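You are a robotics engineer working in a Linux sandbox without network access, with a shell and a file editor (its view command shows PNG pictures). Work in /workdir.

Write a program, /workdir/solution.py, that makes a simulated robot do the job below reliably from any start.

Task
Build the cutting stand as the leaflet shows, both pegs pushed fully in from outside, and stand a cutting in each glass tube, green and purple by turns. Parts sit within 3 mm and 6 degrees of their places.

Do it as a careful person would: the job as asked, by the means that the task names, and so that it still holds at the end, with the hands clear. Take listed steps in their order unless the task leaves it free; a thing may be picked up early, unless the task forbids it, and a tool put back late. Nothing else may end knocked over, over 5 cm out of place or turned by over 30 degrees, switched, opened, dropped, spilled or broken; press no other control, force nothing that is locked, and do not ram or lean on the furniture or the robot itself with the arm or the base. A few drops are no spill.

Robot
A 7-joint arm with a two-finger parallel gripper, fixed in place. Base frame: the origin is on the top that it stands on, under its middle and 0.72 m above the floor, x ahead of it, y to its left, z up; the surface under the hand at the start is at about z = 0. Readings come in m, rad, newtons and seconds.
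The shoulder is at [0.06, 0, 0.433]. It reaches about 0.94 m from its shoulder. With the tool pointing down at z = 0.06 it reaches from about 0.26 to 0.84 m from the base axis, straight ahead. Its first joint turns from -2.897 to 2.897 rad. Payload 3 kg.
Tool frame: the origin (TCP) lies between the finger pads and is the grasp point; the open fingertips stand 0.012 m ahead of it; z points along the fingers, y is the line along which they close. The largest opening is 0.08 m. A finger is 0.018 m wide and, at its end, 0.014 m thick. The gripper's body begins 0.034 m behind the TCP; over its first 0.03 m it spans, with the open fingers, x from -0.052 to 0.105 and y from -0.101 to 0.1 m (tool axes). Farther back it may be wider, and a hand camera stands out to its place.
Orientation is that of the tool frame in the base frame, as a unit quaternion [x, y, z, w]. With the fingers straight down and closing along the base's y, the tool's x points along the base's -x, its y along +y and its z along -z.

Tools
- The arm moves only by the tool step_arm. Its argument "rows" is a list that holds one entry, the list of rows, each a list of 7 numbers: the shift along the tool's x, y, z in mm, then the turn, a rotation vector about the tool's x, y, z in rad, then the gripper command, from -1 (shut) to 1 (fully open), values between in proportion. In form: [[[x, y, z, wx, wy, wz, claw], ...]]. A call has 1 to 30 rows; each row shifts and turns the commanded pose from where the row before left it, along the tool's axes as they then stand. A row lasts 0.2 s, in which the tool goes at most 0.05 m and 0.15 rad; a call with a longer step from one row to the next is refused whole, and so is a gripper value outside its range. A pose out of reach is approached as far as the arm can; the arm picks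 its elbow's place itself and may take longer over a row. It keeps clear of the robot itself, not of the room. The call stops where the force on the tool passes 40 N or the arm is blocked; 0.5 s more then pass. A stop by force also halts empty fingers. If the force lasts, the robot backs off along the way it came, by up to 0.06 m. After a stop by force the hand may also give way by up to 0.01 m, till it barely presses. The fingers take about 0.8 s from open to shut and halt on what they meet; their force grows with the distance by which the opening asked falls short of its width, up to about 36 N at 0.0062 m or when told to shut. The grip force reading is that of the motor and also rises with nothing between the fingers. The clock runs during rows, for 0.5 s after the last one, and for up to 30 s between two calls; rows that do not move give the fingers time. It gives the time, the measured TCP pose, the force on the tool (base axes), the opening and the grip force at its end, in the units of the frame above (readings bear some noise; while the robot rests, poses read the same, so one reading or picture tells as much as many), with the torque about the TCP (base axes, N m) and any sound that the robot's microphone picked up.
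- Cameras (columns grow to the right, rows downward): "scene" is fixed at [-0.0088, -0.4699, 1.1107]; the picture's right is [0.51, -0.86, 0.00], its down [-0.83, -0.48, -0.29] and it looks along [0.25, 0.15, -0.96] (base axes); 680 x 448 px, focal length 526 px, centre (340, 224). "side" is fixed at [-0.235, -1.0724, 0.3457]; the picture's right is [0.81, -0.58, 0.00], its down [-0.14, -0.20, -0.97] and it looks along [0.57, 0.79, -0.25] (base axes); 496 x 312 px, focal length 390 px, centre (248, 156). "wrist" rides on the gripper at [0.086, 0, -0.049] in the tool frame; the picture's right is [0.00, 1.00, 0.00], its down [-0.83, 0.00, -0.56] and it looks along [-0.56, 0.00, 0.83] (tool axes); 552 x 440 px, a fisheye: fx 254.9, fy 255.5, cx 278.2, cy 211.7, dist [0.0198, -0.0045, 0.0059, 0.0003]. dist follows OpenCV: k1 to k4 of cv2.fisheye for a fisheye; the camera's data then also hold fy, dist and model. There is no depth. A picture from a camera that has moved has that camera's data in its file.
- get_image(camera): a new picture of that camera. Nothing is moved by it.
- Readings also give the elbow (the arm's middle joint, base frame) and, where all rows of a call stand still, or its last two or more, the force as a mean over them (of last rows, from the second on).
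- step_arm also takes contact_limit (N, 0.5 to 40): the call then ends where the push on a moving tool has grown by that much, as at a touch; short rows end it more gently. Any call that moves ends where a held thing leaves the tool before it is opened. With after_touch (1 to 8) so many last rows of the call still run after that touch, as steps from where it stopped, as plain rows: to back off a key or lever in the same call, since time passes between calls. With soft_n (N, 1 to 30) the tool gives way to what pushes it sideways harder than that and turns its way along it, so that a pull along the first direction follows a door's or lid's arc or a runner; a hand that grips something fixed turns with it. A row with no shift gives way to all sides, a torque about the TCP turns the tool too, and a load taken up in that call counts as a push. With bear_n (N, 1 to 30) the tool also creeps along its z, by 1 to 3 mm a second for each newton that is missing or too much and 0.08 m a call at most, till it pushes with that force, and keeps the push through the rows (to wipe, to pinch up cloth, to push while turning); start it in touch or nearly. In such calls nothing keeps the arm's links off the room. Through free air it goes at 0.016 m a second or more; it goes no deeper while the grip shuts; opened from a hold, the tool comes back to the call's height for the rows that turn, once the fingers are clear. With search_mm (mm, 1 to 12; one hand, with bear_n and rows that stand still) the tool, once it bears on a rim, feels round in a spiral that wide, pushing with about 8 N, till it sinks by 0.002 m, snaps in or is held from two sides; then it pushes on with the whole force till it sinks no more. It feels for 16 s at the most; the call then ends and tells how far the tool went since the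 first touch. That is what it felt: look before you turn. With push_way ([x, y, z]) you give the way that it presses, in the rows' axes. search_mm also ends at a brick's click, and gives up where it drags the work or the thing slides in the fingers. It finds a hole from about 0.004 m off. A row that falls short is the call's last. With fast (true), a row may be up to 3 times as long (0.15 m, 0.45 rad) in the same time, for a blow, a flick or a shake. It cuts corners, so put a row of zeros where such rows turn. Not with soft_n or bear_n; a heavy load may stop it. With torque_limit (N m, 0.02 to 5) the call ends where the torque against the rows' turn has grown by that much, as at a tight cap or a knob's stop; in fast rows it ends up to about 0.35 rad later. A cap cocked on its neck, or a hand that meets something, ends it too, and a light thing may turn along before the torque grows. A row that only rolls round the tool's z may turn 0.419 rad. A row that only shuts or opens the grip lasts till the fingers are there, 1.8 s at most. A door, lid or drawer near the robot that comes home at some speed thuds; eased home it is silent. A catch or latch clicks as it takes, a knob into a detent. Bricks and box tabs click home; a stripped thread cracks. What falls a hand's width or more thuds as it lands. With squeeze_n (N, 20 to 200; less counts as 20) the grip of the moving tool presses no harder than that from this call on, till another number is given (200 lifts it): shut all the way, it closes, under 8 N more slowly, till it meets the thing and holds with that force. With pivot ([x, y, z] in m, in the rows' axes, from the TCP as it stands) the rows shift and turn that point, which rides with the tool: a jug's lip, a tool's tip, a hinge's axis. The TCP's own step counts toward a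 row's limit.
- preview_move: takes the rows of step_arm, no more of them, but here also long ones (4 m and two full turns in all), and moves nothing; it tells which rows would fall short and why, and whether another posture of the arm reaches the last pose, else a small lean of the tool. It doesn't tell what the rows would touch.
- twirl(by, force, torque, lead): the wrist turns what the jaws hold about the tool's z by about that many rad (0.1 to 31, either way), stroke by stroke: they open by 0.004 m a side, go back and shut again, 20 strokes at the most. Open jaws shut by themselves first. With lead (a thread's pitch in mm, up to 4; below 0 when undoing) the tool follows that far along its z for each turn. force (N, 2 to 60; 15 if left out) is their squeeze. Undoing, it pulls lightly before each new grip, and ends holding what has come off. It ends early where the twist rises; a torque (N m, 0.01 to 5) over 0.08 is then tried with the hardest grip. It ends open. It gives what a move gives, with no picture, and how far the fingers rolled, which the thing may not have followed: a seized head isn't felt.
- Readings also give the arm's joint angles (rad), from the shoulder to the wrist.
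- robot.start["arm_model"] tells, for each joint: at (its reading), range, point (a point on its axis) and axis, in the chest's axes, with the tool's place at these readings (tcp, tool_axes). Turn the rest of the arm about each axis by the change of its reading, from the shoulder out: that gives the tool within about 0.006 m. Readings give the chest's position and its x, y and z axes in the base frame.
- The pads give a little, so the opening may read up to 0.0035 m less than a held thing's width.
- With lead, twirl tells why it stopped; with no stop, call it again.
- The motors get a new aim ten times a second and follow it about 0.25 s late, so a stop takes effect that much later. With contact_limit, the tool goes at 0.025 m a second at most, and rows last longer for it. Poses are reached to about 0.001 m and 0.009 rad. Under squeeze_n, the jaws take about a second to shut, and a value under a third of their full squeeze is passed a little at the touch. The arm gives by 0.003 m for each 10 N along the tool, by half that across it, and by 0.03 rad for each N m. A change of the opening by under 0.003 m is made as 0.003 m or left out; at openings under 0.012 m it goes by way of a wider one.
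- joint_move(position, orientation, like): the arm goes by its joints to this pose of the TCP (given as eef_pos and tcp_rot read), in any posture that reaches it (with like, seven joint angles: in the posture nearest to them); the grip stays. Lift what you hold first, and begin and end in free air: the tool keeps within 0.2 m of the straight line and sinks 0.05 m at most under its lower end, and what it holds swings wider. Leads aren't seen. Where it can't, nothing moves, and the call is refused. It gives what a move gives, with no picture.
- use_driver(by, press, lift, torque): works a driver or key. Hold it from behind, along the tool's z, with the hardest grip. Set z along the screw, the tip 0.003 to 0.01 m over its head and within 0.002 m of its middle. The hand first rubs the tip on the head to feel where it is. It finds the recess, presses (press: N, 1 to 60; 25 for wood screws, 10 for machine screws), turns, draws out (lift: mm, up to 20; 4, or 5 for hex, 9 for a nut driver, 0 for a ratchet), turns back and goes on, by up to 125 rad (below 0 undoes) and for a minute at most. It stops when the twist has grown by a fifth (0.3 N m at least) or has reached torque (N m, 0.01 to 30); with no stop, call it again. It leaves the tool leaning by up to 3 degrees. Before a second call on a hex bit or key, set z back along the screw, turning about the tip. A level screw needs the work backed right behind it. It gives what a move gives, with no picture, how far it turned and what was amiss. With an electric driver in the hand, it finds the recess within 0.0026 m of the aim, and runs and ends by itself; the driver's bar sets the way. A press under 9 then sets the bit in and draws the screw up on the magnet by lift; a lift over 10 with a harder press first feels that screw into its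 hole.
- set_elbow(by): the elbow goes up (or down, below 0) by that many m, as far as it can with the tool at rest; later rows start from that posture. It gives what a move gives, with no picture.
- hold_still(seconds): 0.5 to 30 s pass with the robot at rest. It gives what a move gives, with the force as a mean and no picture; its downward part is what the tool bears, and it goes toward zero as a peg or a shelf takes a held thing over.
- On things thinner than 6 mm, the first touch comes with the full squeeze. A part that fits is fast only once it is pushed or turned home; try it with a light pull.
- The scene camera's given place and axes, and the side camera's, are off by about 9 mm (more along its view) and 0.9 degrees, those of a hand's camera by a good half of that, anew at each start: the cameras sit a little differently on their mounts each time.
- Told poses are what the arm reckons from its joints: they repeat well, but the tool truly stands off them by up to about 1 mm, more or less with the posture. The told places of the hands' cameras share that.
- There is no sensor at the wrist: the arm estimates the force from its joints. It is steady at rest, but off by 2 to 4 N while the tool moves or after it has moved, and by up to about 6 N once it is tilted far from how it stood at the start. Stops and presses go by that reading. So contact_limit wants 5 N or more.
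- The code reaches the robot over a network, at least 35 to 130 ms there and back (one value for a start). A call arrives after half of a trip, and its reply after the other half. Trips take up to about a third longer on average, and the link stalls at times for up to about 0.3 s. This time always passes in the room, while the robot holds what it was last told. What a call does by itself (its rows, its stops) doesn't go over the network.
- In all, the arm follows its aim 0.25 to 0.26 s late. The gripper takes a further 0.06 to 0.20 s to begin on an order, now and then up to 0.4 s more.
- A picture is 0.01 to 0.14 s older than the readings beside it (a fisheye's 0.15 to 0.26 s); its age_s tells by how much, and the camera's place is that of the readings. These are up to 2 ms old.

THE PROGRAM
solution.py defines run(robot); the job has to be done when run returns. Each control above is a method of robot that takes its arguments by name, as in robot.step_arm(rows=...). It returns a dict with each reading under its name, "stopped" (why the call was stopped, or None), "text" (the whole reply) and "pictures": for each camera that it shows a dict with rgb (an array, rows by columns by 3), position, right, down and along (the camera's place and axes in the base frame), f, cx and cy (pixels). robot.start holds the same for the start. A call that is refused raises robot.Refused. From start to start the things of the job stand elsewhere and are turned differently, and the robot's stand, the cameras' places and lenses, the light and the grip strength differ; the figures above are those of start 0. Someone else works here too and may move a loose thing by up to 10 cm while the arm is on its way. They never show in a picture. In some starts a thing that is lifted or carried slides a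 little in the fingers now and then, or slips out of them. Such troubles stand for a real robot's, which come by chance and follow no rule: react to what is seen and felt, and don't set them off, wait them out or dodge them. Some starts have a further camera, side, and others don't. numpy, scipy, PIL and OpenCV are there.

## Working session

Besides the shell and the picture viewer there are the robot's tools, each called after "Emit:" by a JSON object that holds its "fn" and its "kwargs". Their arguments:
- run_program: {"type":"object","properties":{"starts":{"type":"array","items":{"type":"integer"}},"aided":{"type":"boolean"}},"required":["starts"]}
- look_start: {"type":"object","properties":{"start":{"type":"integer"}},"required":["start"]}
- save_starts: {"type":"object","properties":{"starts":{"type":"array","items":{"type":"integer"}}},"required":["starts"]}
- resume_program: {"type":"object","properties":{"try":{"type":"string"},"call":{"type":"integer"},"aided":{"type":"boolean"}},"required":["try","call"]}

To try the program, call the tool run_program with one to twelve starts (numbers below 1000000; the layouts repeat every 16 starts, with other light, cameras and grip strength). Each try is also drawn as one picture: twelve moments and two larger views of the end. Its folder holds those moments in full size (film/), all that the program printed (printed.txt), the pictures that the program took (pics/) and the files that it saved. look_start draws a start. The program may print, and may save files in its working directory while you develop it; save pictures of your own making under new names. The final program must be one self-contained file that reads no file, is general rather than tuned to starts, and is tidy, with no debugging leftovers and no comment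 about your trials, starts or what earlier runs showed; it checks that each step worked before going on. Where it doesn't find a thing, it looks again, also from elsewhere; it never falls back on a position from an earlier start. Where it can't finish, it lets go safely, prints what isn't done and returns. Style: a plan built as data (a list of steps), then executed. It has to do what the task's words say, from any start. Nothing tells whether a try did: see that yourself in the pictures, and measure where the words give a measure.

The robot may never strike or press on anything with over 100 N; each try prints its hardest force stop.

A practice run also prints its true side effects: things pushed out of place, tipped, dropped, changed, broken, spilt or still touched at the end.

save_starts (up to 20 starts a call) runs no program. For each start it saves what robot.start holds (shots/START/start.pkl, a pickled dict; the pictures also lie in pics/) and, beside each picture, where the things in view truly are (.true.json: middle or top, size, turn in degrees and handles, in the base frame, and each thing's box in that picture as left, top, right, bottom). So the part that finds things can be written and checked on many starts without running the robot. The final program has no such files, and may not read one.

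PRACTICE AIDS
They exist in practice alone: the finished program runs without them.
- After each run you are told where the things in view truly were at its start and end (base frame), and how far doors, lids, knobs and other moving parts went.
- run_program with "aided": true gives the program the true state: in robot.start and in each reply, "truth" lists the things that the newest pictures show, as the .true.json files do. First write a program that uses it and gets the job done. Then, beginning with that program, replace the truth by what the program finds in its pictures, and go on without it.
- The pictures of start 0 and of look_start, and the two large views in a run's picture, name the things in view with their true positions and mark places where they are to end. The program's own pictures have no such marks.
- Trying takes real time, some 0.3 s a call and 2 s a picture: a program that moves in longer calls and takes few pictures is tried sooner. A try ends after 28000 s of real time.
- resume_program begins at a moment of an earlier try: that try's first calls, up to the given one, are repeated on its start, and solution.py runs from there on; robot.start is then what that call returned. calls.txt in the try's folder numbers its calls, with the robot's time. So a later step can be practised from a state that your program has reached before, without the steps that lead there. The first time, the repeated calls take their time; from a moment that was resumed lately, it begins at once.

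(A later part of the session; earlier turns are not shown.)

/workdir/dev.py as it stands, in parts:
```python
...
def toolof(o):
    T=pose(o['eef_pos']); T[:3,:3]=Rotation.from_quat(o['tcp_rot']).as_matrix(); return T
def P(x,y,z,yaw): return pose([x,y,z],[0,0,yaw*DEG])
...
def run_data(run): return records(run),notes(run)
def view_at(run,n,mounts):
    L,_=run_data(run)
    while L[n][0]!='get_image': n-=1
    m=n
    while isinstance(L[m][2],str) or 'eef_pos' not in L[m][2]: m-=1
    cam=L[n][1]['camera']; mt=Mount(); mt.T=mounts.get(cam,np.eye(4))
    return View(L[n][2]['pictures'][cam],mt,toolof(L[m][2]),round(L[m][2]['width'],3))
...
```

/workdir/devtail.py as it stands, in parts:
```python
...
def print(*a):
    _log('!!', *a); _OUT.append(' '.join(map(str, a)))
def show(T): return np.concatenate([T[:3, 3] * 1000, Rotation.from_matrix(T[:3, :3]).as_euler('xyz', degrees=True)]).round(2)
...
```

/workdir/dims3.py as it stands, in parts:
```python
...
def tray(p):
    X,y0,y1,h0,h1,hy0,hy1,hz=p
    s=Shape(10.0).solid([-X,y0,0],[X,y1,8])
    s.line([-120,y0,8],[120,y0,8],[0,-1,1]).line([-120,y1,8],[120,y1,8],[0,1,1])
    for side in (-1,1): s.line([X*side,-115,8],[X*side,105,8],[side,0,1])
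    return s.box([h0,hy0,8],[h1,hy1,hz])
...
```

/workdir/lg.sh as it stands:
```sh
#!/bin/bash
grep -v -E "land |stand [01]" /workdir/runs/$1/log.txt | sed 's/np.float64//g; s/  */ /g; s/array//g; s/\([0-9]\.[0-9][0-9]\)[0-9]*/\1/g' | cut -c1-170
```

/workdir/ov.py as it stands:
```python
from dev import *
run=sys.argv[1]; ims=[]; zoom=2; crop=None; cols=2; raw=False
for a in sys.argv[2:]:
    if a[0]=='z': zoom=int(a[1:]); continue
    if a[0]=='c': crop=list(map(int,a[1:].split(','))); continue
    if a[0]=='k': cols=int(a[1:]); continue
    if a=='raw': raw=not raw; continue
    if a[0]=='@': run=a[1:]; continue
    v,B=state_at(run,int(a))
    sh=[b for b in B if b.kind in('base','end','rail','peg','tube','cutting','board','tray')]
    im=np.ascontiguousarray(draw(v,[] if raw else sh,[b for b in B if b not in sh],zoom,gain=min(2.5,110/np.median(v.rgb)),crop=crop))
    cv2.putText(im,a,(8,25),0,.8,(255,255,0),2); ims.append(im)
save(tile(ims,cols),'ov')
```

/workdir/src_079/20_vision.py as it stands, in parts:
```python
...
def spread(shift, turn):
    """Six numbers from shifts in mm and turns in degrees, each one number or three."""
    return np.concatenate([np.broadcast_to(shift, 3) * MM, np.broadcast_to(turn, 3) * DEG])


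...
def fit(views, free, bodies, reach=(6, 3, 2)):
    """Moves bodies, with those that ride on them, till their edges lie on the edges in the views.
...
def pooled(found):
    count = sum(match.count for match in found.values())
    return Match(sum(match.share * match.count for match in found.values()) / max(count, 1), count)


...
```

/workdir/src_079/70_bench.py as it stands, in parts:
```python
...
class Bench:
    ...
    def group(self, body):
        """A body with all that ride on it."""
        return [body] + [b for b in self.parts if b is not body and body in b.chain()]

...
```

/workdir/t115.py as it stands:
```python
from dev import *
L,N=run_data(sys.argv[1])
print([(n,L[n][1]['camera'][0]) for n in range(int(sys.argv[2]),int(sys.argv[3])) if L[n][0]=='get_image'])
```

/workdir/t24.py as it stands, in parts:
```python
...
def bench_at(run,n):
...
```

View /workdir/v/ov.png

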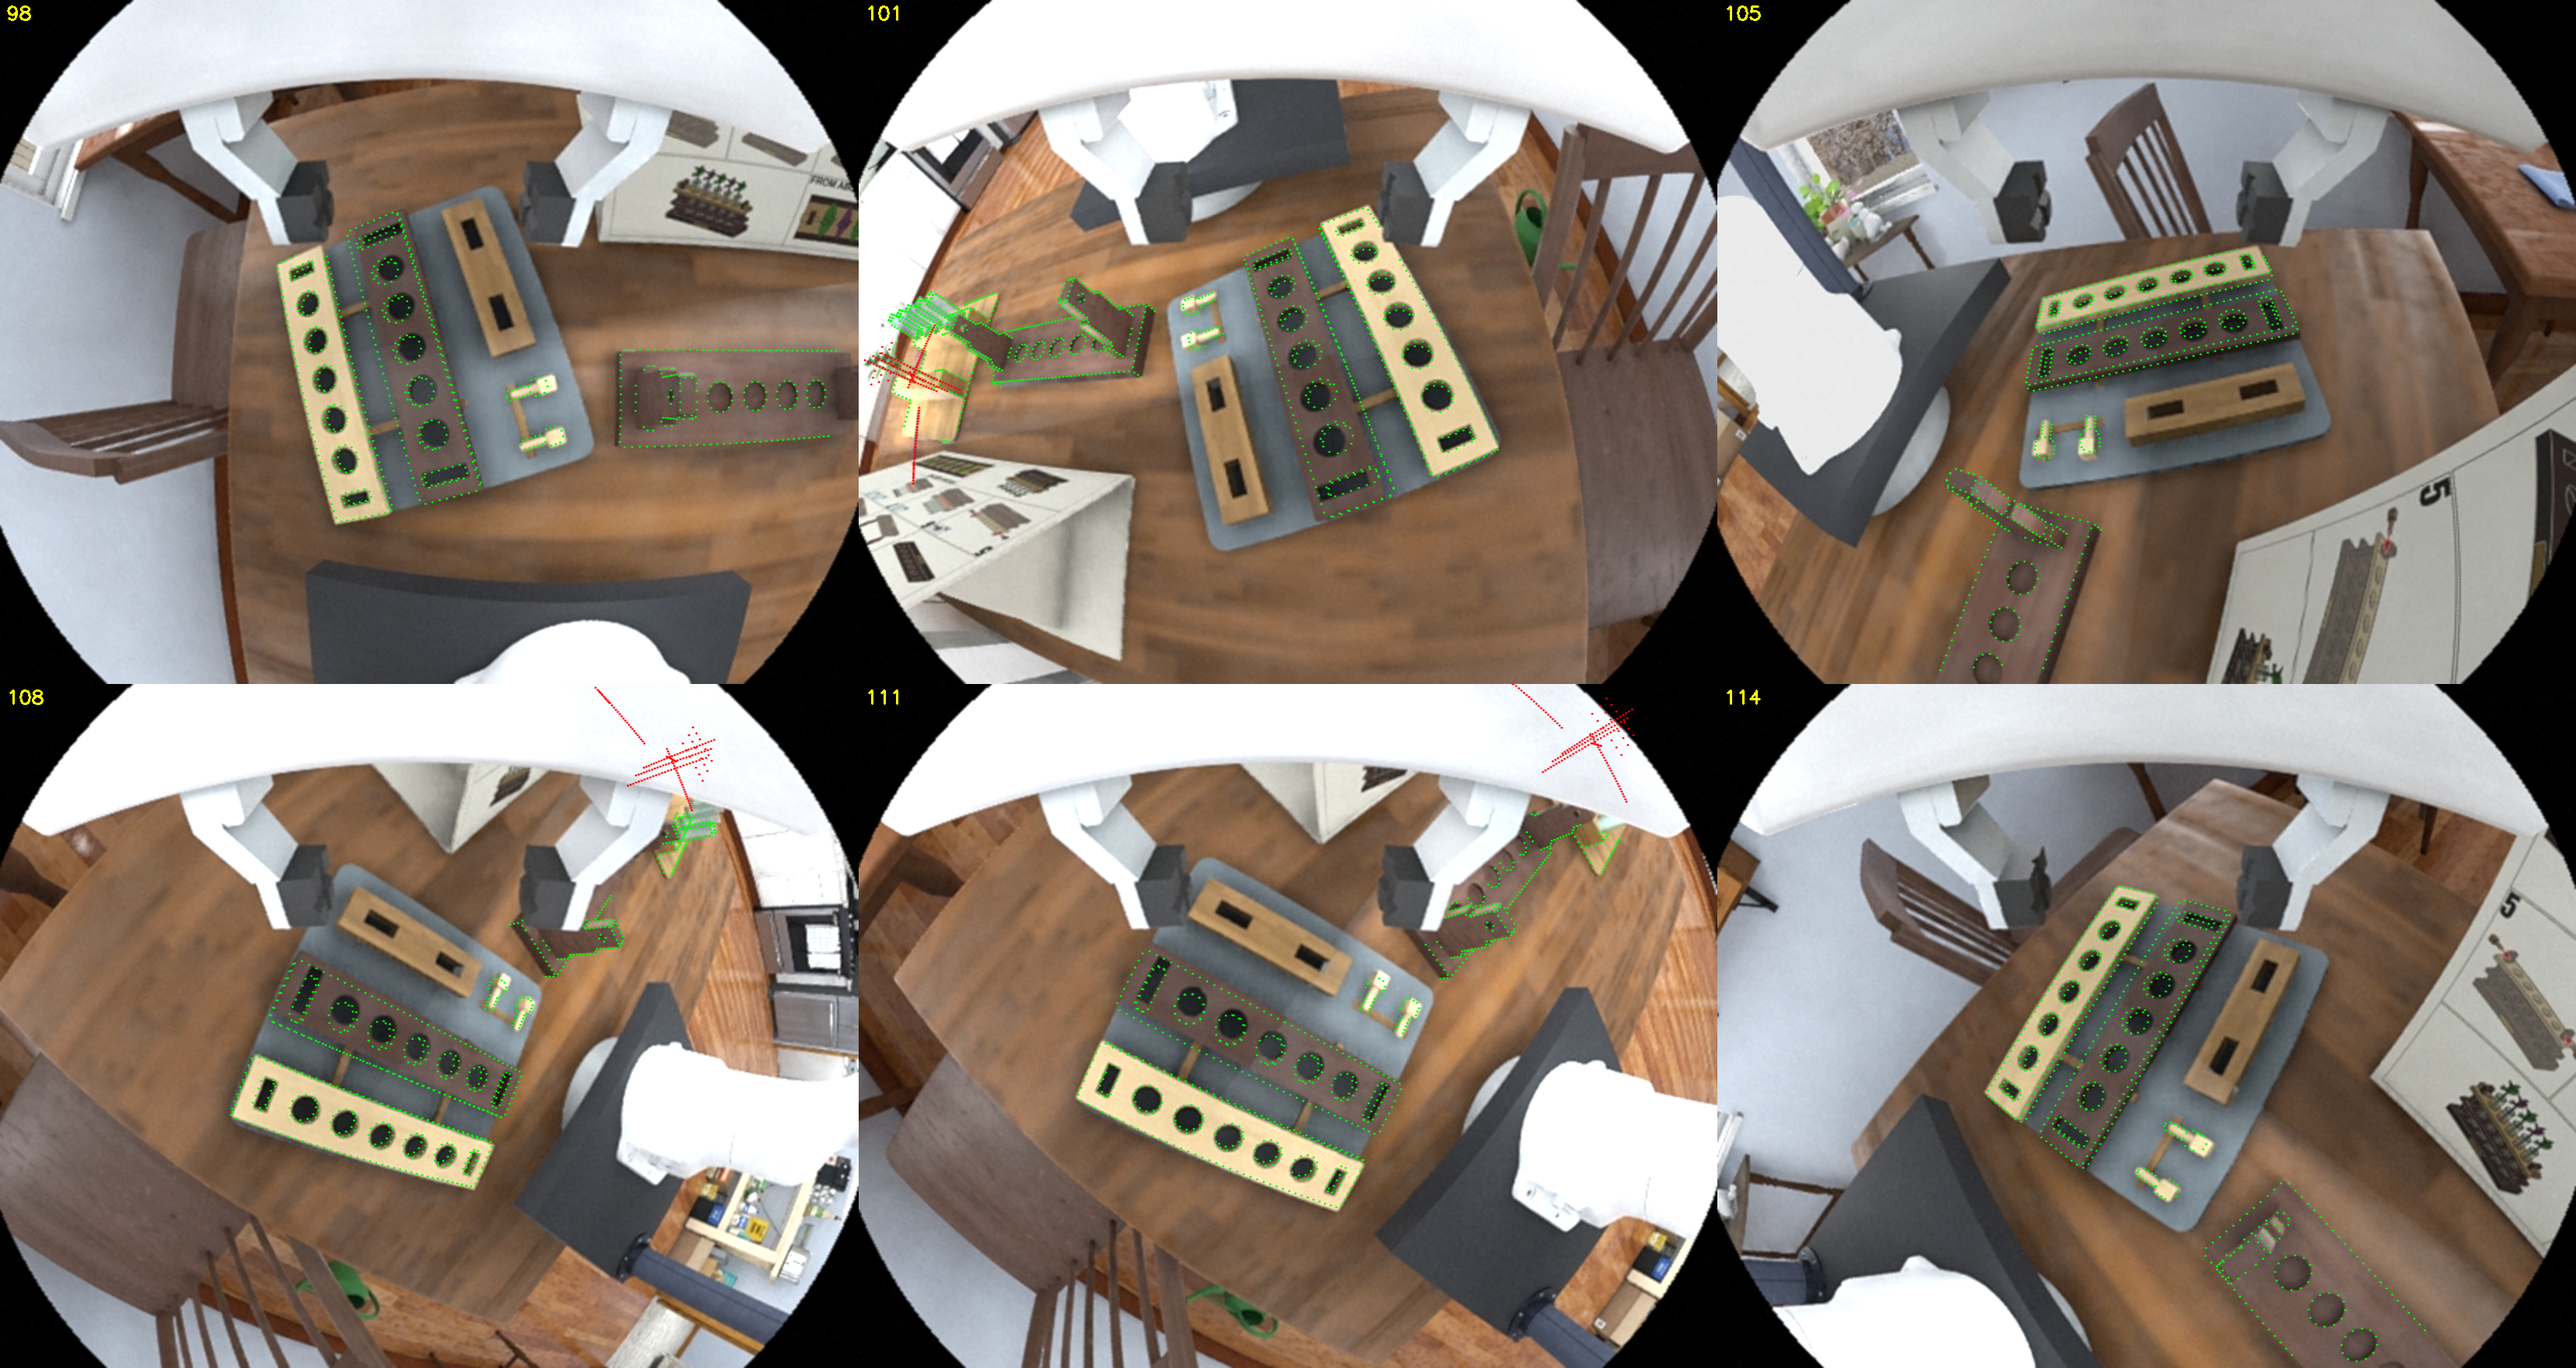

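```bash
cd /workdir && cat > t120.py <<'E'
from t24 import *
run='079_start30064'; w=bench_at(run,101); b=w.bench; L,N=run_data(run); st=[x for x in N if x[0]<=101][-1][2]
members=[x for x in b.group(b.tray) if x.kind not in('peg',)]; T=b.tray.T
for n in (98,101,104,108,111,114):
    v=view_at(run,n,st['mounts']); b.tray.T=T
    f=fit([v],[(b.tray,T,spread(8,[1,1,4]))],b.bodies+members,(5,3,2)); m=pooled({k:f[k] for k in members})
    print(n,[(k.name,round(f[k].share,2),f[k].count) for k in members],m.share*m.count/(m.count+.04*len(b.tray.shape.points)+1),len(b.tray.shape.points))
for n in range(290,306):
    o=L[n][2]; print(n,L[n][0],show(toolof(o)) if 'eef_pos' in o else '',o.get('force'),o.get('time_s'),L[n][1].get('position'))
E
./py t120.py; sed -n 130,313p src/20_vision.py
```

```text
98 [('tray', 0.24, 23), ('lower rail', 0.32, 8), ('top rail', 0.09, 8)] 0.18943849253664405 180
101 [('tray', 0.36, 26), ('lower rail', 0.3, 13), ('top rail', 0.38, 44)] 0.3294052053140131 180
104 [('tray', 0.26, 43), ('lower rail', 0.34, 39), ('top rail', 0.37, 51)] 0.30499700830793147 180
108 [('tray', 0.24, 42), ('lower rail', 0.17, 44), ('top rail', 0.34, 43)] 0.2336441547809776 180
111 [('tray', 0.24, 35), ('lower rail', 0.27, 30), ('top rail', 0.29, 25)] 0.24022467038404932 180
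114 [('tray', 0.29, 21), ('lower rail', 0.28, 33), ('top rail', 0.16, 30)] 0.21760289082446643 180
290 get_image  None None None
291 step_arm [ 288.4  -154.2   162.6   179.66  -20.7    89.16] [0.0, 1.5, -2.1] 395.4 None
292 joint_move [419.2  -60.   383.2  175.45  -6.57 147.68] [0.0, -0.4, -3.3] 397.5 [0.41914337123890527, -0.06016995274756637, 0.3833755236688583]
293 joint_move [ 479.6   148.    227.2   179.94    4.64 -149.95] [-0.3, -1.0, -3.7] 399.2 [0.4798659420831205, 0.1476231477145723, 0.22713273947344628]
294 joint_move [ 490.9   157.    133.6   178.53    5.61 -150.14] [-0.4, -0.8, -0.9] 400.6 [0.4798659420831203, 0.1476231477145723, 0.07713273947344579]
295 step_arm [ 487.6   155.4   182.7   178.52    5.14 -150.24] [0.7, 0.6, -5.2] 403.2 None
296 joint_move [ 490.6   154.9   124.1   179.48    5.12 -149.98] [1.0, -1.0, -2.0] 404.8 [0.4798659420831203, 0.1476231477145723, 0.07713273947344579]
297 step_arm [ 489.6   156.2   154.    179.06    5.35 -150.  ] [-0.7, 0.6, -4.3] 406.5 None
298 joint_move [ 488.5   155.8   119.7   179.56    3.68 -149.97] [-1.0, 0.8, 0.8] 408.0 [0.4798659420831203, 0.1476231477145723, 0.07713273947344579]
299 step_arm [ 489.1   156.    136.4   179.28    4.82 -149.87] [0.3, -0.3, -4.0] 409.2 None
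300 joint_move [ 487.1   152.6   110.2   179.83    3.37 -150.21] [-0.6, 0.3, 2.2] 410.6 [0.4798659420831203, 0.1476231477145723, 0.07713273947344579]
301 step_arm [ 487.9   152.8   122.3   179.11    4.27 -150.35] [0.6, -0.1, -1.8] 411.7 None
302 joint_move [ 485.7   152.    108.7   179.13    3.43 -150.34] [0.1, -0.2, 3.6] 412.9 [0.4798659420831203, 0.1476231477145723, 0.07713273947344579]
303 step_arm [ 486.8   152.4   114.    179.28    4.46 -150.34] [0.0, 0.4, -0.1] 413.8 None
304 step_arm [ 486.7   152.1   109.9   179.29    3.62 -150.59] [-1.6, 1.0, 2.7] 415.0 None
305 step_arm [ 486.8   152.1   111.    179.54    3.2  -150.47] [0.0, 0.8, 3.6] 417.0 None
    for view in views:
        pieces = thinned(np.concatenate([view.edges(b, bodies) for b in bodies if body in b.chain()]), 120)
        if not len(pieces):
            continue
        ends, T = view.project(pieces[:, [0, -1]]), body.at(view.tool)
        moves = T @ changes @ inv(T)
        pixels = view.project(pieces[:, 2] @ moves[:, :3, :3].transpose(0, 2, 1) + moves[:, None, :3, 3])
        match = (sample(edge_map(view.rgb, 1.5), pixels) * doubled(ends[:, 1] - ends[:, 0])).sum(-1)
        total += (match * view.inside(pixels)).sum(1)
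        count += len(pieces)
    return total / max(count, 1)


def scan(members, rests, centre, reach, yaws, views, cell, count=4):
    """The likeliest poses of a group of bodies, the first of which carries the rest, anywhere near a centre.

    rests are the ways in which it may lie, each tried at these yaws and at every cell within reach.
    """
    root, kept = members[0], members[0].T
    middle = np.array([centre[0], centre[1], 0.0])
    size, pad = int(reach / cell), int(0.27 / cell) if len(members) > 1 else int(1.3 * root.shape.radius() / cell) + 2
    across = np.arange(-size - pad, size + pad + 1) * cell
    ground = middle + np.stack(np.broadcast_arrays(across[None, :], across[:, None], 0.0), -1)

    @functools.lru_cache(None)
    def field(view, level):
        pixels = view.project(ground + level * 2 * cell * EZ)
        return cv2.split(edge_map(sample(view.rgb, pixels), 0.7) * view.inside(pixels, 6)[..., None])

    @functools.lru_cache(None)
    def outline(view, rest, sector):
        root.put(pose(middle, sector * 30 * DEG * EZ) @ rests[rest])
        pieces = np.concatenate([view.edges(member, members) for member in members])
        return carry(inv(root.at()), thinned(pieces, 130)[:, ::2])

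    found = []
    for rest, yaw in itertools.product(range(len(rests)), yaws):
        T, total, used = pose(middle, yaw * EZ) @ rests[rest], np.zeros((2 * size + 1,) * 2, np.float32), 0
        for view in views:
            pieces = carry(T, outline(view, rest, round(yaw / (30 * DEG))))
            levels = np.round(pieces[:, 1, 2] / (2 * cell))
            sight = pieces - view.eye
            flat = view.eye + sight * ((levels[:, None] * 2 * cell - view.eye[2]) / sight[..., 2])[..., None]
            corners = np.round((flat[:, 1, :2] - middle[:2]) / cell).astype(int).clip(-pad, pad) + pad
            for level, (x, y), normal in zip(levels, corners, doubled(flat[:, 2, :2] - flat[:, 0, :2])):
                for plane, share in zip(field(view, int(level)), normal):
                    cv2.scaleAdd(plane[y:y + 2 * size + 1, x:x + 2 * size + 1], share, total, total)
            used += len(pieces)
        for _ in range(count):
            _, best, _, (x, y) = cv2.minMaxLoc(total)
            found.append((best / (used + 10), moved(T, [(x - size) * cell, (y - size) * cell, 0])))
            cv2.circle(total, (x, y), int(0.015 / cell), -1.0, -1)
    root.T, best = kept, []
    for score, T in sorted(found, key=lambda entry: -entry[0]):
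        if len(best) < count and all(gap(T, other)[0] > 0.012 or gap(T, other)[1] > 0.5 for _, other in best):
            best.append((score, T))
    return best


def find_edges(view, points, reach):
    """Looks across each piece of edge; gives its normal, and the offsets and strengths of the best steps."""
    pixels = view.project(points)
    normal = unit(np.gradient(pixels, axis=1))[..., ::-1] * [-1, 1]
    offsets = np.arange(-reach - 1.5, reach + 1.6, 0.5)
    profile = sample(view.rgb, pixels[:, :, None] + offsets[:, None] * normal[:, :, None]).mean(1)
    profile = (profile[:, :-2] + 2 * profile[:, 1:-1] + profile[:, 2:]) / 4
    slope = np.linalg.norm(profile[:, 2:] - profile[:, :-2], axis=-1)
    slope /= 1.5 + 0.035 * profile.mean((1, 2))[:, None]
    left, middle, right = slope[:, :-2], slope[:, 1:-1], slope[:, 2:]
    peak = np.where((middle > left) & (middle >= right), middle, 0)
    where = offsets[3:-3] + 0.25 * (left - right) / np.minimum(left - 2 * middle + right, -1e-6)
    best = np.argsort(-peak, 1)[:, :3]
    peak, where = np.take_along_axis(peak, best, 1), np.take_along_axis(where, best, 1)
    strength = peak ** 2 / (1 + peak ** 2) * np.sqrt(peak / np.maximum(peak[:, :1], 1e-6))
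    return normal[:, 2], np.where(peak > 0, where, 0), strength


def crowded(view, points):
    """Pieces that lie so close beside another that the two blur into one."""
    pixels = view.project(points[:, ::2])
    along, length = unit(pixels[:, 2] - pixels[:, 0]), np.linalg.norm(pixels[:, 2] - pixels[:, 0], axis=-1)
    apart = pixels[None, :, 1] - pixels[:, None, 1]
    across = np.abs(apart[..., 0] * along[:, None, 1] - apart[..., 1] * along[:, None, 0])
    beside = np.abs((apart * along[:, None]).sum(-1)) < 0.7 * length[:, None]
    return (beside & (np.abs(along @ along.T) > 0.9) & (across > 0.6) & (across < 2.8)).any(1)


def spread(shift, turn):
    """Six numbers from shifts in mm and turns in degrees, each one number or three."""
    return np.concatenate([np.broadcast_to(shift, 3) * MM, np.broadcast_to(turn, 3) * DEG])


Match = collections.namedtuple("Match", "share count")


def fit(views, free, bodies, reach=(6, 3, 2)):
    """Moves bodies, with those that ride on them, till their edges lie on the edges in the views.

    free lists (body or mount, expected T, spread), the spread as six numbers in its own axes. Gives for each body
    that was moved the share of its pieces of edge that were found, and how many of them should show.
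    """
    things = [thing for thing, _, _ in free]
    shown = [body for body in bodies if any(link in things for link in body.chain())]
    stiffness = np.concatenate([wide ** -2.0 for _, _, wide in free])
    found = {body: Match(0.0, 0) for body in shown}
    for width in reach:
        rows = []
        for view, (owner, body) in itertools.product(views, enumerate(shown)):
            points = view.edges(body, bodies)
            if not len(points):
                continue
            normal, where, strength = find_edges(view, points, width)
            middle = points[:, 2]
            pull = ((view.project(middle[:, None] + 1e-5 * np.eye(3)) - view.project(middle)[:, None])
                    * normal[:, None]).sum(-1) / 1e-5
            J = np.zeros((len(points), len(things), 6))
            for index, thing in enumerate(things):
                if thing is view.mount or thing in body.chain():
                    T, sign = (view.T, -1) if thing is view.mount else (thing.at(view.tool), 1)
                    own = sign * pull @ T[:3, :3]
                    J[:, index] = np.hstack([own, np.cross(carry(inv(T), middle), own)])
            trust = np.where(crowded(view, points), 0.15, 1.0)
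            rows.append((J.reshape(len(points), -1), where, strength, trust, np.full(len(points), owner)))
        if not rows:
            break
        J, offsets, strengths, trust, owners = (np.concatenate(column) for column in zip(*rows))
        astray = np.concatenate([twist(inv(expected) @ thing.T) for thing, expected, _ in free])
        change = np.zeros(len(stiffness))
        for scale in np.geomspace(max(width / 2, 0.6), max(width / 6, 0.5), 6):
            vote = strengths / (1 + ((offsets - (J @ change)[:, None]) / scale) ** 2) ** 2
            weight = trust * vote.max(1) / max(scale, 0.7) ** 2
            aim = np.take_along_axis(offsets, vote.argmax(1)[:, None], 1)[:, 0]
            change = np.linalg.solve((J.T * weight) @ J + np.diag(stiffness), J.T @ (weight * aim) - stiffness * astray)
        for thing, (shift, turn) in zip(things, change.reshape(-1, 2, 3)):
            thing.T = thing.T @ pose(shift, turn)
        hit = (strengths * (np.abs(offsets - (J @ change)[:, None]) < 1.0)).max(1)
        for owner, body in enumerate(shown):
            mine = trust * (owners == owner)
            found[body] = Match(float(mine @ hit / max(mine.sum(), 1)), int(mine.sum()))
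    return found


def veil(tube, views, bodies):
    """How much cooler the colours are just inside a tube's outline than just outside it, as they are behind glass."""
    found = [0.0]
    for view in views:
        points = carry(inv(tube.at()), view.edges(tube, bodies)[:, 2])
        points = points[np.abs(points[:, 2] - 0.06) < 0.05]
        rgb = sample(view.rgb, view.project(carry(tube.at(), points * np.array([[[0.55, 0.55, 1]], [[1.45, 1.45, 1]]]))))
        found += list(np.subtract(*(rgb @ [-1, 0.5, 0.5] / (rgb.mean(-1) + 20))))
    return np.mean(found)


def pooled(found):
    count = sum(match.count for match in found.values())
    return Match(sum(match.share * match.count for match in found.values()) / max(count, 1), count)


def mixes(shifts, turns):
    """Every mix of shifts (mm) along the three axes and turns (degrees) about them, the small ones first."""
    x = np.array(list(itertools.product(*map(np.atleast_1d, shifts + turns))), float)
    x = x[np.argsort(((x / np.maximum(np.abs(x).max(0), 1e-9)) ** 2).sum(1), kind="stable")]
    return pose(x[:, :3] * MM, x[:, 3:] * DEG)


def track(body, expected, wide, jumps, views, bodies, riders=(), doubt=0.1):
    """Measures a body that is either near its expected pose or has made one of these jumps from there.

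    riders are further entries for fit; a jump has to match better by doubt. Gives the match, and whether it has jumped.
    """
    things = [body] + [thing for thing, _, _ in riders]
    before = [thing.T for thing in things]
    jump = jumps[np.argmax(sweep(body, jumps, views, bodies) * np.linspace(1, 0.85, len(jumps)))]
    trials = []
    for change, least, handicap in ((np.eye(4), 0, 0), (jump, spread(0.6, 0.35), doubt)):
        for thing, T in zip(things, [before[0] @ change] + before[1:]):
            thing.T = T
        match = pooled(fit(views, [(body, expected @ change, np.maximum(wide, least)), *riders], bodies, (4, 3, 2, 2)))
        trials.append((match.share * match.count / (match.count + 3) - handicap, match, [thing.T for thing in things]))
    jumped = trials[1][0] > trials[0][0]
    _, match, poses = trials[int(jumped)]
    for thing, T in zip(things, poses):
        thing.T = T
    return match, jumped
```

```bash
cd /workdir && cat > t120.py <<'E'
from t24 import *
run='079_start30064'; w=bench_at(run,101); b=w.bench; L,N=run_data(run); st=[x for x in N if x[0]<=101][-1][2]
members=[x for x in b.group(b.tray) if x.kind not in('peg',)]; T=P(.33508,.15688,0,17.85)
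for n in (98,101,104,108,111,114):
    v=view_at(run,n,st['mounts']); b.tray.T=T
    f=fit([v],[(b.tray,T,spread(8,[1,1,4]))],b.bodies+members,(5,3,2)); m=pooled({k:f[k] for k in members})
    print(n,[(k.name,round(f[k].share,2),f[k].count) for k in members],m.share*m.count/(m.count+.04*len(b.tray.shape.points)+1),len(b.tray.shape.points))
E
./py t120.py; grep -h "search tray\|search board\|search base" runs/0[5-7]*/log.txt | awk '{print $3,$4}' | sort | uniq -c; grep -l "search \(tray\|board\|base\) False" runs/0[5-7]*/log.txt;  grep -h "recognise .* rail" runs/0[67]*/log.txt | sed 's/.*) \[//; s/\]//' | awk '{d=sqrt($1*$1+$2*$2); if(d>2) print}' | head -20
```

```text
98 [('tray', 0.87, 109), ('lower rail', 0.23, 148), ('top rail', 0.9, 170)] 0.6477037534528538 180
101 [('tray', 0.88, 121), ('lower rail', 0.4, 221), ('top rail', 0.78, 151)] 0.6241702508025403 180
104 [('tray', 0.97, 87), ('lower rail', 0.39, 249), ('top rail', 0.98, 229)] 0.7063965937247 180
108 [('tray', 0.8, 121), ('lower rail', 0.37, 219), ('top rail', 0.84, 154)] 0.6136008461310151 180
111 [('tray', 0.75, 105), ('lower rail', 0.35, 198), ('top rail', 0.77, 139)] 0.5642412307876276 180
114 [('tray', 0.9, 82), ('lower rail', 0.29, 253), ('top rail', 0.95, 242)] 0.644910906484689 180
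     77 base False
     81 base True
     68 board True
      2 tray False
     28 tray True
runs/068_start30002/log.txt
runs/068_start30003/log.txt
runs/068_start30009/log.txt
runs/070_start30028/log.txt
runs/073_start30038/log.txt
runs/079_start30064/log.txt
runs/079_start30076/log.txt
-1.43  3.27  0.04  0.07 -0.13  1.68
-0.61  1.91  0.08 -0.01 -0.11  0.21
```

```bash
cd /workdir && ./lg.sh 079_start30076 | grep -n "===\|!!" | head -30; ./lg.sh 079_start30076 | awk '/=== step peg/{f=1} f' | grep -v candidate | head -60 | cut -c1-150
```

```text
1:[0] === step survey of the table t 0 cpu 0 MB 113
2:[30] === step room round the base t 69.7 cpu 38 MB 242
6:[46] === step end in the base t 108.8 cpu 40 MB 242
19:[74] === step end in the base t 156.8 cpu 41 MB 275
34:[100] === step room round the tray t 194.6 cpu 43 MB 289
35:[100] === step lower rail on the ends t 194.6 cpu 43 MB 289
333:!! lower rail on the ends: the lower rail doesn't go in
334:[385] === step lower rail on the ends t 454.2 cpu 72 MB 359
531:[658] === step top rail on the ends t 952.8 cpu 126 MB 393
554:!! top rail on the ends: the base has moved
555:[723] === step top rail on the ends t 1065.5 cpu 140 MB 393
558:!! top rail on the ends: the stand is nowhere to be seen
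559:[735] === step top rail on the ends t 1085.3 cpu 145 MB 393
562:!! top rail on the ends: the stand is nowhere to be seen
563:[747] === step top rail on the ends t 1104.9 cpu 149 MB 393
566:!! top rail on the ends: the stand is nowhere to be seen
567:[759] === step top rail on the ends t 1124.5 cpu 153 MB 393
570:[766] === step peg fully in its end t 1135.3 cpu 156 MB 393
577:!! peg fully in its end: the base has moved
578:[792] === step peg fully in its end t 1183.1 cpu 160 MB 393
581:!! peg fully in its end: the stand is nowhere to be seen
582:[804] === step peg fully in its end t 1201.2 cpu 164 MB 393
585:!! peg fully in its end: the stand is nowhere to be seen
586:[816] === step peg fully in its end t 1219.0 cpu 167 MB 393
589:!! peg fully in its end: the stand is nowhere to be seen
590:[828] === step peg fully in its end t 1237.2 cpu 171 MB 393
607:!! peg fully in its end: the base has moved
608:[875] === step peg fully in its end t 1318.6 cpu 180 MB 393
611:!! peg fully in its end: the stand is nowhere to be seen
612:[887] === step peg fully in its end t 1342.0 cpu 184 MB 393
[766] === step peg fully in its end t 1135.3 cpu 156 MB 393
[766] take peg True ((2.2), ([-17.28, 0. , 8.85, 180. , -15. , 0. ]))
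[771] recognise peg Match(share=0.87, count=27) [-0.58 -0.22 -0.04 -0.03 0. 0.07]
[774] width 0.01 squeeze 34.3 off [-0.07 0.03 -0.42 0.06 -0.11 0.02]
[780] held 0.73 38 [ 0.18 -0.06 0.46 -0.02 0.1 0.03]
[786] search base False [346.44 372.56 22.77 -0.09 0.02 70.15]
[792] search base False [346.44 372.56 22.77 -0.09 0.02 70.15]
!! peg fully in its end: the base has moved
[792] === step peg fully in its end t 1183.1 cpu 160 MB 393
[798] search base False [346.44 372.56 22.77 -0.09 0.02 70.15]
[804] search base False [346.44 372.56 22.77 -0.09 0.02 70.15]
!! peg fully in its end: the stand is nowhere to be seen
[804] === step peg fully in its end t 1201.2 cpu 164 MB 393
[810] search base False [346.44 372.56 22.77 -0.09 0.02 70.15]
[816] search base False [346.44 372.56 22.77 -0.09 0.02 70.15]
!! peg fully in its end: the stand is nowhere to be seen
[816] === step peg fully in its end t 1219.0 cpu 167 MB 393
[822] search base False [346.44 372.56 22.77 -0.09 0.02 70.15]
[828] search base False [346.44 372.56 22.77 -0.09 0.02 70.15]
!! peg fully in its end: the stand is nowhere to be seen
[828] === step peg fully in its end t 1237.2 cpu 171 MB 393
[834] search base True [345.21 372.4 22. 0. 0. 70.69]
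[838] held 0.44 38 [ 0.01 0.1 0.34 -0.02 0.09 0.08]
[844] search base True [346.18 372.59 22. 0. 0. 69.77]
[848] held 0.43 38 [ 0.1 0.09 0.42 -0.02 0.08 0.09]
[849] gate 24.0 tip 0 [0. 0. 0.]
[851] held 0.55 26 [0.09 0.14 0.47 0. 0.1 0.01]
[851] before [-0.23 0.33 0.15]
[853] held 0.82 12 [ 2.16 -0. 0.69 -0.01 -8.39 0.02]
[853] inside [11.91 0.33 -5.62]
[853] gate 14.0 tip 0 [0. 0. 0.]
[856] held 0.61 14 [ 2.17 0.04 0.71 0.01 -8.38 0.01]
[856] before [-0.49 -0.45 0.04]
[858] held 0.48 16 [ 2.29 -0.03 0.77 -0. -8.39 0.01]
[858] inside [16.25 -0.08 -0.3 ]
[869] search base False [346.18 372.59 22. 0. 0. 69.77]
[875] search base False [346.18 372.59 22. 0. 0. 69.77]
!! peg fully in its end: the base has moved
[875] === step peg fully in its end t 1318.6 cpu 180 MB 393
[881] search base False [346.18 372.59 22. 0. 0. 69.77]
[887] search base False [346.18 372.59 22. 0. 0. 69.77]
!! peg fully in its end: the stand is nowhere to be seen
[887] === step peg fully in its end t 1342.0 cpu 184 MB 393
[893] search base False [346.18 372.59 22. 0. 0. 69.77]
[899] search base False [346.18 372.59 22. 0. 0. 69.77]
!! peg fully in its end: the stand is nowhere to be seen
[899] === step peg fully in its end t 1365.2 cpu 188 MB 393
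[905] search base False [346.18 372.59 22. 0. 0. 69.77]
[911] search base False [346.18 372.59 22. 0. 0. 69.77]
!! peg fully in its end: the stand is nowhere to be seen
[911] === step peg fully in its end t 1383.6 cpu 191 MB 393
[917] search base False [346.18 372.59 22. 0. 0. 69.77]
[923] search base False [346.18 372.59 22. 0. 0. 69.77]
!! peg fully in its end: the stand is nowhere to be seen
[923] === step peg fully in its end t 1402.0 cpu 195 MB 393
[929] search base False [346.18 372.59 22. 0. 0. 69.77]
[935] search base False [346.18 372.59 22. 0. 0. 69.77]
!! peg fully in its end: the stand is nowhere to be seen
!! Not done: peg fully in its end; peg fully in its end; tube 1 in the stand; tube 2 in the stand; tube 3 in the stand; tube 4 in the stand; tube 5 in
```

```bash
cd /workdir && ./lg.sh 079_start30076 | sed -n '19,62p;325,352p;520,554p' | cut -c1-130;  ./py t115.py 079_start30076 100 135
```

```text
[74] === step end in the base t 156.8 cpu 41 MB 275
[74] take end True ((0.9), ([ 0., 0., 86., 180., 45., 90.]))
[77] recognise end Match(share=0.69, count=52) [-0.15 -0.94 -0.32 0.07 -0.23 -0.87]
[80] width 0.01 squeeze 34.5 off [-0.14 0.42 -0.77 0.15 -0.16 -0.13]
[85] held 0.74 58 [ 0.23 -0.03 0.97 -0.01 0.15 0.13]
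[86] gate 17.99 tip 0 [0. 0. 0.]
[91] held 0.79 58 [-0.17 -0.04 1.11 -0. 0.25 0.11]
[91] before [-0.75 0.56 -0.19]
[93] held 0.81 57 [-0.14 -0.05 1.06 -0.03 0.23 0.13]
[93] before [-0.1 -0.08 -0.43]
[95] held 0.84 54 [ 0.17 -0.03 1.2 -0.01 0.22 0.1 ]
[95] inside [-0.22 0.18 -6.53]
[97] held 0.82 52 [ 0.16 -0.02 1.01 -0.01 0.17 0.09]
[97] home [ 0.15 0.27 -0.04]
[100] sight end Match(share=0.83, count=52) [-0.02 -0.15 0.03 0.09 0.02 0.05]
[100] === step room round the tray t 194.6 cpu 43 MB 289
[100] === step lower rail on the ends t 194.6 cpu 43 MB 289
[100] take lower rail True ((1.5), ([ 24. , 0. , 6.64, 180. , -30. , 0. ]))
[103] recognise lower rail Match(share=0.83, count=149) [-0.25 -0.16 -0.17 -0.03 0.01 -0.04]
[106] width 0.05 squeeze 34.2 off [ 0.22 0.13 -0.44 0.01 -0.21 -0.2 ]
[112] held 0.79 109 [-0.32 -0.06 0.42 -0.02 0.21 0.03]
[113] gate 77.0 tip 1 [0. 0. 0.]
[115] held 0.78 109 [-0.2 -0.05 0.46 0.01 0.16 0.06]
[115] before [-0.46 -0.25 1.35 -0.42 0.55 0.26]
[117] held 0.72 109 [ 0.29 0.01 -0.18 -0.02 1.24 0.07]
[117] inside [-0.3 -0.06 3.52 -0.26 0.95 -0.44]
[117] gate 77.0 tip 1 [0. 0. 0.]
[119] held 0.72 109 [ 0.3 0.01 -0.31 -0.02 1.29 0.01]
[119] before [-0.29 -0.81 -0.65 -0.3 0.17 -0.22]
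 [120] STOP row 2 touch F=[2.4, 2.4, -0.2]
[122] held 0.78 120 [-0.54 -0.06 0.24 -0.04 3.29 0.09]
[122] inside [-0.13 -1.22 -0.43 -0.12 0. 0.31]
[122] gate 77.0 tip 1 [-0.24 0. 0. ]
[124] held 0.78 120 [-0.46 -0.04 0.1 -0.02 3.28 0.07]
[124] before [ 0.01 -0.83 -0.48 -0.02 0.33 0.7 ]
 [125] STOP row 3 touch F=[2.5, 1.1, 0.0]
[127] held 0.79 120 [-0.18 -0.09 -0.38 -0.01 4.36 0.1 ]
[127] inside [-0.24 -0.7 2.05 -0.23 0.05 -0.3 ]
[127] gate 77.0 tip 1 [0.04 0. 0. ]
[131] held 0.74 120 [-0.17 -0.08 -0.52 -0.04 4.33 0.1 ]
[131] before [ 0.11 -1.32 0.97 0.13 0.52 0.55]
 [132] STOP row 3 touch F=[2.8, 3.0, -0.7]
[134] held 0.79 116 [-0.88 -0.09 -0.02 -0.06 6.6 0.09]
[134] inside [ 0.78 -1.29 -0.74 0.79 0.65 0.62]
[379] held 0.76 87 [ 2.87 0.01 -0.99 0.03 -11.21 0.15]
[379] before [-2.17 1.9 23.08 -1.01 0.9 7.08]
 [380] STOP row 2 touch F=[0.7, -2.8, 3.3]
[382] held 0.78 87 [ 2.89 -0.05 -0.91 -0.02 -11.25 0.15]
[382] before [-2.17 1.39 23.16 -1.01 0.73 7.2 ]
 [383] STOP row 1 touch F=[1.2, -2.4, 3.3]
[385] held 0.76 87 [ 2.9 -0.01 -0.91 0.02 -11.18 0.13]
[385] inside [-1.7 1.78 35.23 -0.39 -0.09 10.46]
!! lower rail on the ends: the lower rail doesn't go in
[385] === step lower rail on the ends t 454.2 cpu 72 MB 359
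[390] held 0.77 105 [ 2.94 -0.03 -1.02 0.02 -11.11 0.19]
[400] candidate lower rail 0.48 Match(share=0.50, count=376) [ 549.81 294.82 12.43 0.42 -0.19 -150.33]
[400] candidate lower rail 0.74 Match(share=0.79, count=389) [550.28 295.25 3.83 1.03 0.05 29.87]
[400] candidate lower rail 0.74 Match(share=0.79, count=389) [ 550.26 295.24 3.85 -0.98 -0.05 -150.13]
[400] candidate lower rail 0.57 Match(share=0.60, count=382) [ 584.96 315.07 3.65 -0.3 0.1 -150.22]
[400] candidate lower rail 0.56 Match(share=0.59, count=395) [ 515.34 275.33 4.68 -1.61 -0.52 -150.07]
[400] candidate lower rail 0.57 Match(share=0.60, count=395) [515.39 275.38 4.7 1.7 0.55 29.92]
[400] candidate lower rail 0.57 Match(share=0.61, count=382) [584.98 315.1 3.65 0.43 -0.15 29.8 ]
[400] candidate lower rail 0.51 Match(share=0.54, count=387) [550.19 295.23 9.86 -5.59 1.72 29.47]
[400] candidate lower rail 0.57 Match(share=0.60, count=399) [ 550.39 295.46 8.78 2.79 -2.33 -150.39]
[400] candidate lower rail 0.49 Match(share=0.52, count=391) [480.65 255.04 3.98 0.69 -0.01 30.02]
[400] candidate lower rail 0.5 Match(share=0.52, count=420) [ 619.61 335.09 3.66 -0.91 0.07 -150.1 ]
[400] candidate lower rail 0.5 Match(share=0.52, count=420) [619.62 335.09 3.65 0.9 -0.06 29.9 ]
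[400] candidate lower rail 0.48 Match(share=0.51, count=393) [ 480.24 255.37 5.43 -0.55 -1.13 -150.46]
[400] search lower rail True [550.28 295.25 3.83 1.03 0.05 29.87]
[400] take lower rail False ((3.7), ([ -8.38, 1.95, 14.78, 179.96, -29.02, -176.81]))
[404] recognise lower rail Match(share=0.75, count=166) [ 0.52 0.75 0.97 -0.14 0.02 -0.06]
[407] width 0.05 squeeze 34.2 off [ 0.06 0.57 -0.26 0.06 0.05 -0.15]
[615] held 0.69 90 [-0.14 -0.07 0.78 -0.05 2.43 0.15]
[615] inside [ 0.19 -0.93 -5.45 0.33 0.44 -13.47]
[617] held 0.86 88 [-0.24 -0.04 0.86 -0.03 2.35 0.07]
[617] home [ 0.89 -0.13 0.35 0.89 0.23 -0.54]
[626] search base True [347.1 374.06 22. 0. 0. 69.97]
[630] sight lower rail Match(share=0.45, count=146) [ 0.5 0.09 -0.13 0.02 -0.02 0.08]
[639] search base True [347.87 374.65 22. 0. 0. 69.85]
[642] sight lower rail Match(share=0.33, count=205) [ 0.03 0.08 -0.07 0.27 -0.01 -0.01]
[651] search base True [347.87 374.87 22. 0. 0. 69.94]
[654] sight lower rail Match(share=0.31, count=199) [-0.15 0.04 -0.01 0.08 -0.02 0.03]
[658] sight lower rail Match(share=0.56, count=152) [ 0.1 -0.1 0.02 -0.04 0. -0.07]
[658] === step top rail on the ends t 952.8 cpu 126 MB 393
[658] take top rail True ((0.7), ([ 8. , 0. , 6.64, 180. , -30. , 0. ]))
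[662] recognise top rail Match(share=0.97, count=163) [-0.13 -0.18 0.29 -0.07 0.11 -0.02]
[665] width 0.05 squeeze 33.8 off [ 0.08 0.33 -0.37 -0.02 0.02 0.06]
[670] held 0.84 107 [ 0.25 -0.04 0.91 0.05 -7.49 0.15]
[671] gate 35.0 tip 1 [0. 0. 0.]
[674] held 0.86 107 [ 0.15 -0. 0.83 0.1 -7.45 0.18]
[674] before [-0.06 0.08 0.08 -0.08 0.42 0.49]
[676] held 0.88 104 [ 0.18 -0.01 0.88 0.15 -7.45 0.21]
[676] inside [-0.48 0.35 3.33 -0.33 0.62 -5.21]
[676] gate 35.0 tip 0 [0. 0. 0.]
[678] held 0.88 104 [ 0.18 0. 0.86 0.15 -7.46 0.21]
[678] before [ 0.12 -0.41 -0.32 0.11 -0.1 0.07]
[680] held 0.86 92 [ 0.17 -0.04 0.91 0.14 -7.45 0.23]
[680] inside [ 0.14 -0.49 -5.1 0.35 0.04 -14.96]
[682] held 0.84 86 [ 0.07 -0.02 1.03 0.07 -7.91 0.15]
[682] home [ 0.16 0.23 0.91 0.17 1.11 -0.99]
[691] search base True [346.36 370.68 22. 0. 0. 69.93]
[694] sight top rail Match(share=0.33, count=137) [-0.11 -0.1 -0. 0.03 -0. -0.02]
[704] search base True [346.73 370.11 22. 0. 0. 69.6 ]
[707] sight top rail Match(share=0.32, count=207) [ 0.43 0.34 -0.11 -0.1 -0. 0.01]
[717] search base False [346.73 370.11 22. 0. 0. 69.6 ]
[723] search base False [346.73 370.11 22. 0. 0. 69.6 ]
!! top rail on the ends: the base has moved
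[(100, 'w'), (103, 'w'), (112, 'w'), (115, 'w'), (117, 'w'), (119, 'w'), (122, 'w'), (124, 'w'), (127, 'w'), (131, 'w'), (134, 'w')]
```

```bash
cd /workdir && grep -E "^\[(9[0-9]|1[0-4][0-9])\] +stand" runs/079_start30076/log.txt | sed 's/  */ /g'; ./lg.sh 079_start30076 | sed -n '62,333p' | grep -E "gate|inside" | paste - - | cut -c1-110 | head -60; ./py ov.py 079_start30076 112 115 117 122 z2 k2
```

```text
[91] stand 0.9 120 False [343.42 367.94 21.37 -0.07 -0.02 70. ] lean -0.0
[93] stand 0.89 123 False [343.49 367.91 21.38 -0.07 0. 70.02] lean 0.0
[95] stand 0.88 124 False [343.67 367.84 21.39 -0.1 0.04 70.08] lean 0.0
[97] stand 0.86 116 False [343.47 367.81 21.52 -0.11 0.09 70.11] lean 0.0
[100] stand 0.89 224 False [343.47 367.87 21.18 -0.05 0.01 70.11] lean 0.0
[112] stand 0.8 38 False [344.34 367.42 21.99 0. 0.02 69.99] lean -0.0
[115] stand 0.88 44 False [344.21 367.49 21.34 0.03 0.11 70.14] lean 0.0
[117] stand 0.87 46 False [344.41 367.54 21.32 0.03 -0.02 70.15] lean 0.0
[119] stand 0.89 40 False [344.43 367.72 21.57 0.02 0.04 70.18] lean 0.0
[122] stand 0.87 46 False [344.18 367.53 21.37 0.05 0.03 70.11] lean -0.0
[124] stand 0.89 44 False [344.3 367.51 21.05 0.08 0.04 70.17] lean 0.0
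[127] stand 0.88 42 False [344.36 367.49 21.67 0.08 0.06 70.05] lean -0.0
[131] stand 0.84 47 False [344.11 367.41 21.35 0.03 0.07 70.29] lean 0.0
[134] stand 0.9 44 False [344.33 367.37 21.33 0.05 0.02 70.29] lean 0.0
[138] stand 0.87 42 False [344.31 367.32 21.53 0.02 0.06 70.08] lean 0.0
[141] stand 0.83 43 False [344.69 367.75 21.16 0.02 0.02 70.01] lean 0.0
[143] stand 0.84 42 False [344.43 367.62 20.95 0.06 0.04 70.09] lean 0.0
[146] stand 0.84 43 False [344.42 367.5 21.57 0.03 0.07 70.05] lean -0.0
[134] inside [ 0.78 -1.29 -0.74 0.79 0.65 0.62]	[134] gate 77.0 tip 1 [0.35 0. 0. ]
[141] inside [ 0.37 -0.31 2.89 0.39 -0.7 -0.2 ]	[141] gate 77.0 tip 1 [-0.65 0. 0. ]
[146] inside [-0.39 -0.19 1.39 -0.38 -0.46 -0.14]	[146] gate 77.0 tip 1 [0.62 0. 0. ]
[152] inside [ 0.25 0.03 2.79 0.37 0.55 -4.62]	[152] gate 77.0 tip 0 [0. 0. 0.]
[160] inside [ 0.49 -1. -3.25 0.91 0.05 -17.28]	[160] gate 77.0 tip 0 [0. 0. 0.]
[164] inside [ 0.27 -0.45 -3.23 0.6 -0.17 -15.65]	[164] gate 77.0 tip 0 [-0.24 0. 0. ]
[169] inside [ -0.09 0.75 -1.58 0.44 0.03 -17.43]	[169] gate 77.0 tip 0 [0.04 0. 0. ]
[174] inside [ 0.29 -0.57 -2.48 0.68 -0.38 -16.1 ]	[174] gate 77.0 tip 0 [0.35 0. 0. ]
[178] inside [ 0.02 0.4 -6.15 0.18 -0.87 -14.98]	[178] gate 42.0 tip 1 [0.62 0. 0. ]
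[184] inside [-0.19 -0.48 34.96 0.61 -0.5 15.51]	[184] gate 42.0 tip 1 [0.62 0. 0. ]
[190] inside [-0.28 -0.48 32.47 0.32 -0.13 15.7 ]	[190] gate 42.0 tip 1 [0.62 0.18 0. ]
[202] inside [-0.8 -0.07 33.02 -0.1 0.34 14.88]	[202] gate 42.0 tip 1 [ 0.62 -0.38 0. ]
[208] inside [-1.3 -1.32 35.56 -0.24 0.44 13.25]	[208] gate 42.0 tip 1 [0.62 0.37 0. ]
[220] inside [-1.86 -0.31 33.76 -0.67 -0.24 10.13]	[220] gate 42.0 tip 1 [ 0.62 -0.09 0. ]
[232] inside [-2.19 -0.86 33.69 -0.93 -0.12 9.31]	[232] gate 42.0 tip 1 [ 0.62 -0.32 0. ]
[244] inside [-2.91 -0.56 33.14 -1.58 -0.44 8.09]	[244] gate 42.0 tip 1 [0.62 0.64 0. ]
[256] inside [-2.94 0.47 28.39 -2.11 -0.54 8.7 ]	[256] gate 42.0 tip 1 [ 0.62 -0.63 0. ]
[268] inside [-2.47 0.44 34.86 -0.96 -0.5 8.27]	[268] gate 42.0 tip 1 [0.62 0.26 0. ]
[280] inside [-1.98 -0.37 35.19 -0.58 -0.93 9.53]	[280] gate 42.0 tip 1 [0.62 0.31 0. ]
[292] inside [-1.66 -0.88 34.73 -0.34 -0.91 9.81]	[292] gate 42.0 tip 1 [ 0.62 -0.77 0. ]
[298] inside [-1.56 -1.15 35.37 -0.26 -1.07 10.62]	[298] gate 42.0 tip 1 [0.62 0.85 0. ]
[310] inside [-1.3 -0.16 35.02 -0.04 -1.08 10.68]	[310] gate 42.0 tip 1 [ 0.62 -0.47 0. ]
[322] inside [-1.52 0.63 35.4 -0.26 -0.78 11.1 ]	[322] gate 42.0 tip 1 [ 0.62 -0.21 0. ]
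[331] inside [-1.68 0.49 35.07 -0.36 -0.19 10.15]	[331] gate 42.0 tip 1 [0.62 0.83 0. ]
[343] inside [-1.8 1.14 34.99 -0.51 -0.13 10.44]	[343] gate 42.0 tip 1 [ 0.62 -1.04 0. ]
[355] inside [-1.78 0.94 35.13 -0.47 -0.13 10.28]	[355] gate 42.0 tip 1 [0.62 0.7 0. ]
[367] inside [-1.77 1.03 35. -0.45 0.01 10.13]	[367] gate 42.0 tip 1 [0.62 0.05 0. ]
[373] inside [-1.67 0.49 35.29 -0.34 0.15 10.27]	[373] gate 42.0 tip 1 [ 0.62 -0.81 0. ]
[385] inside [-1.7 1.78 35.23 -0.39 -0.09 10.46]	
```

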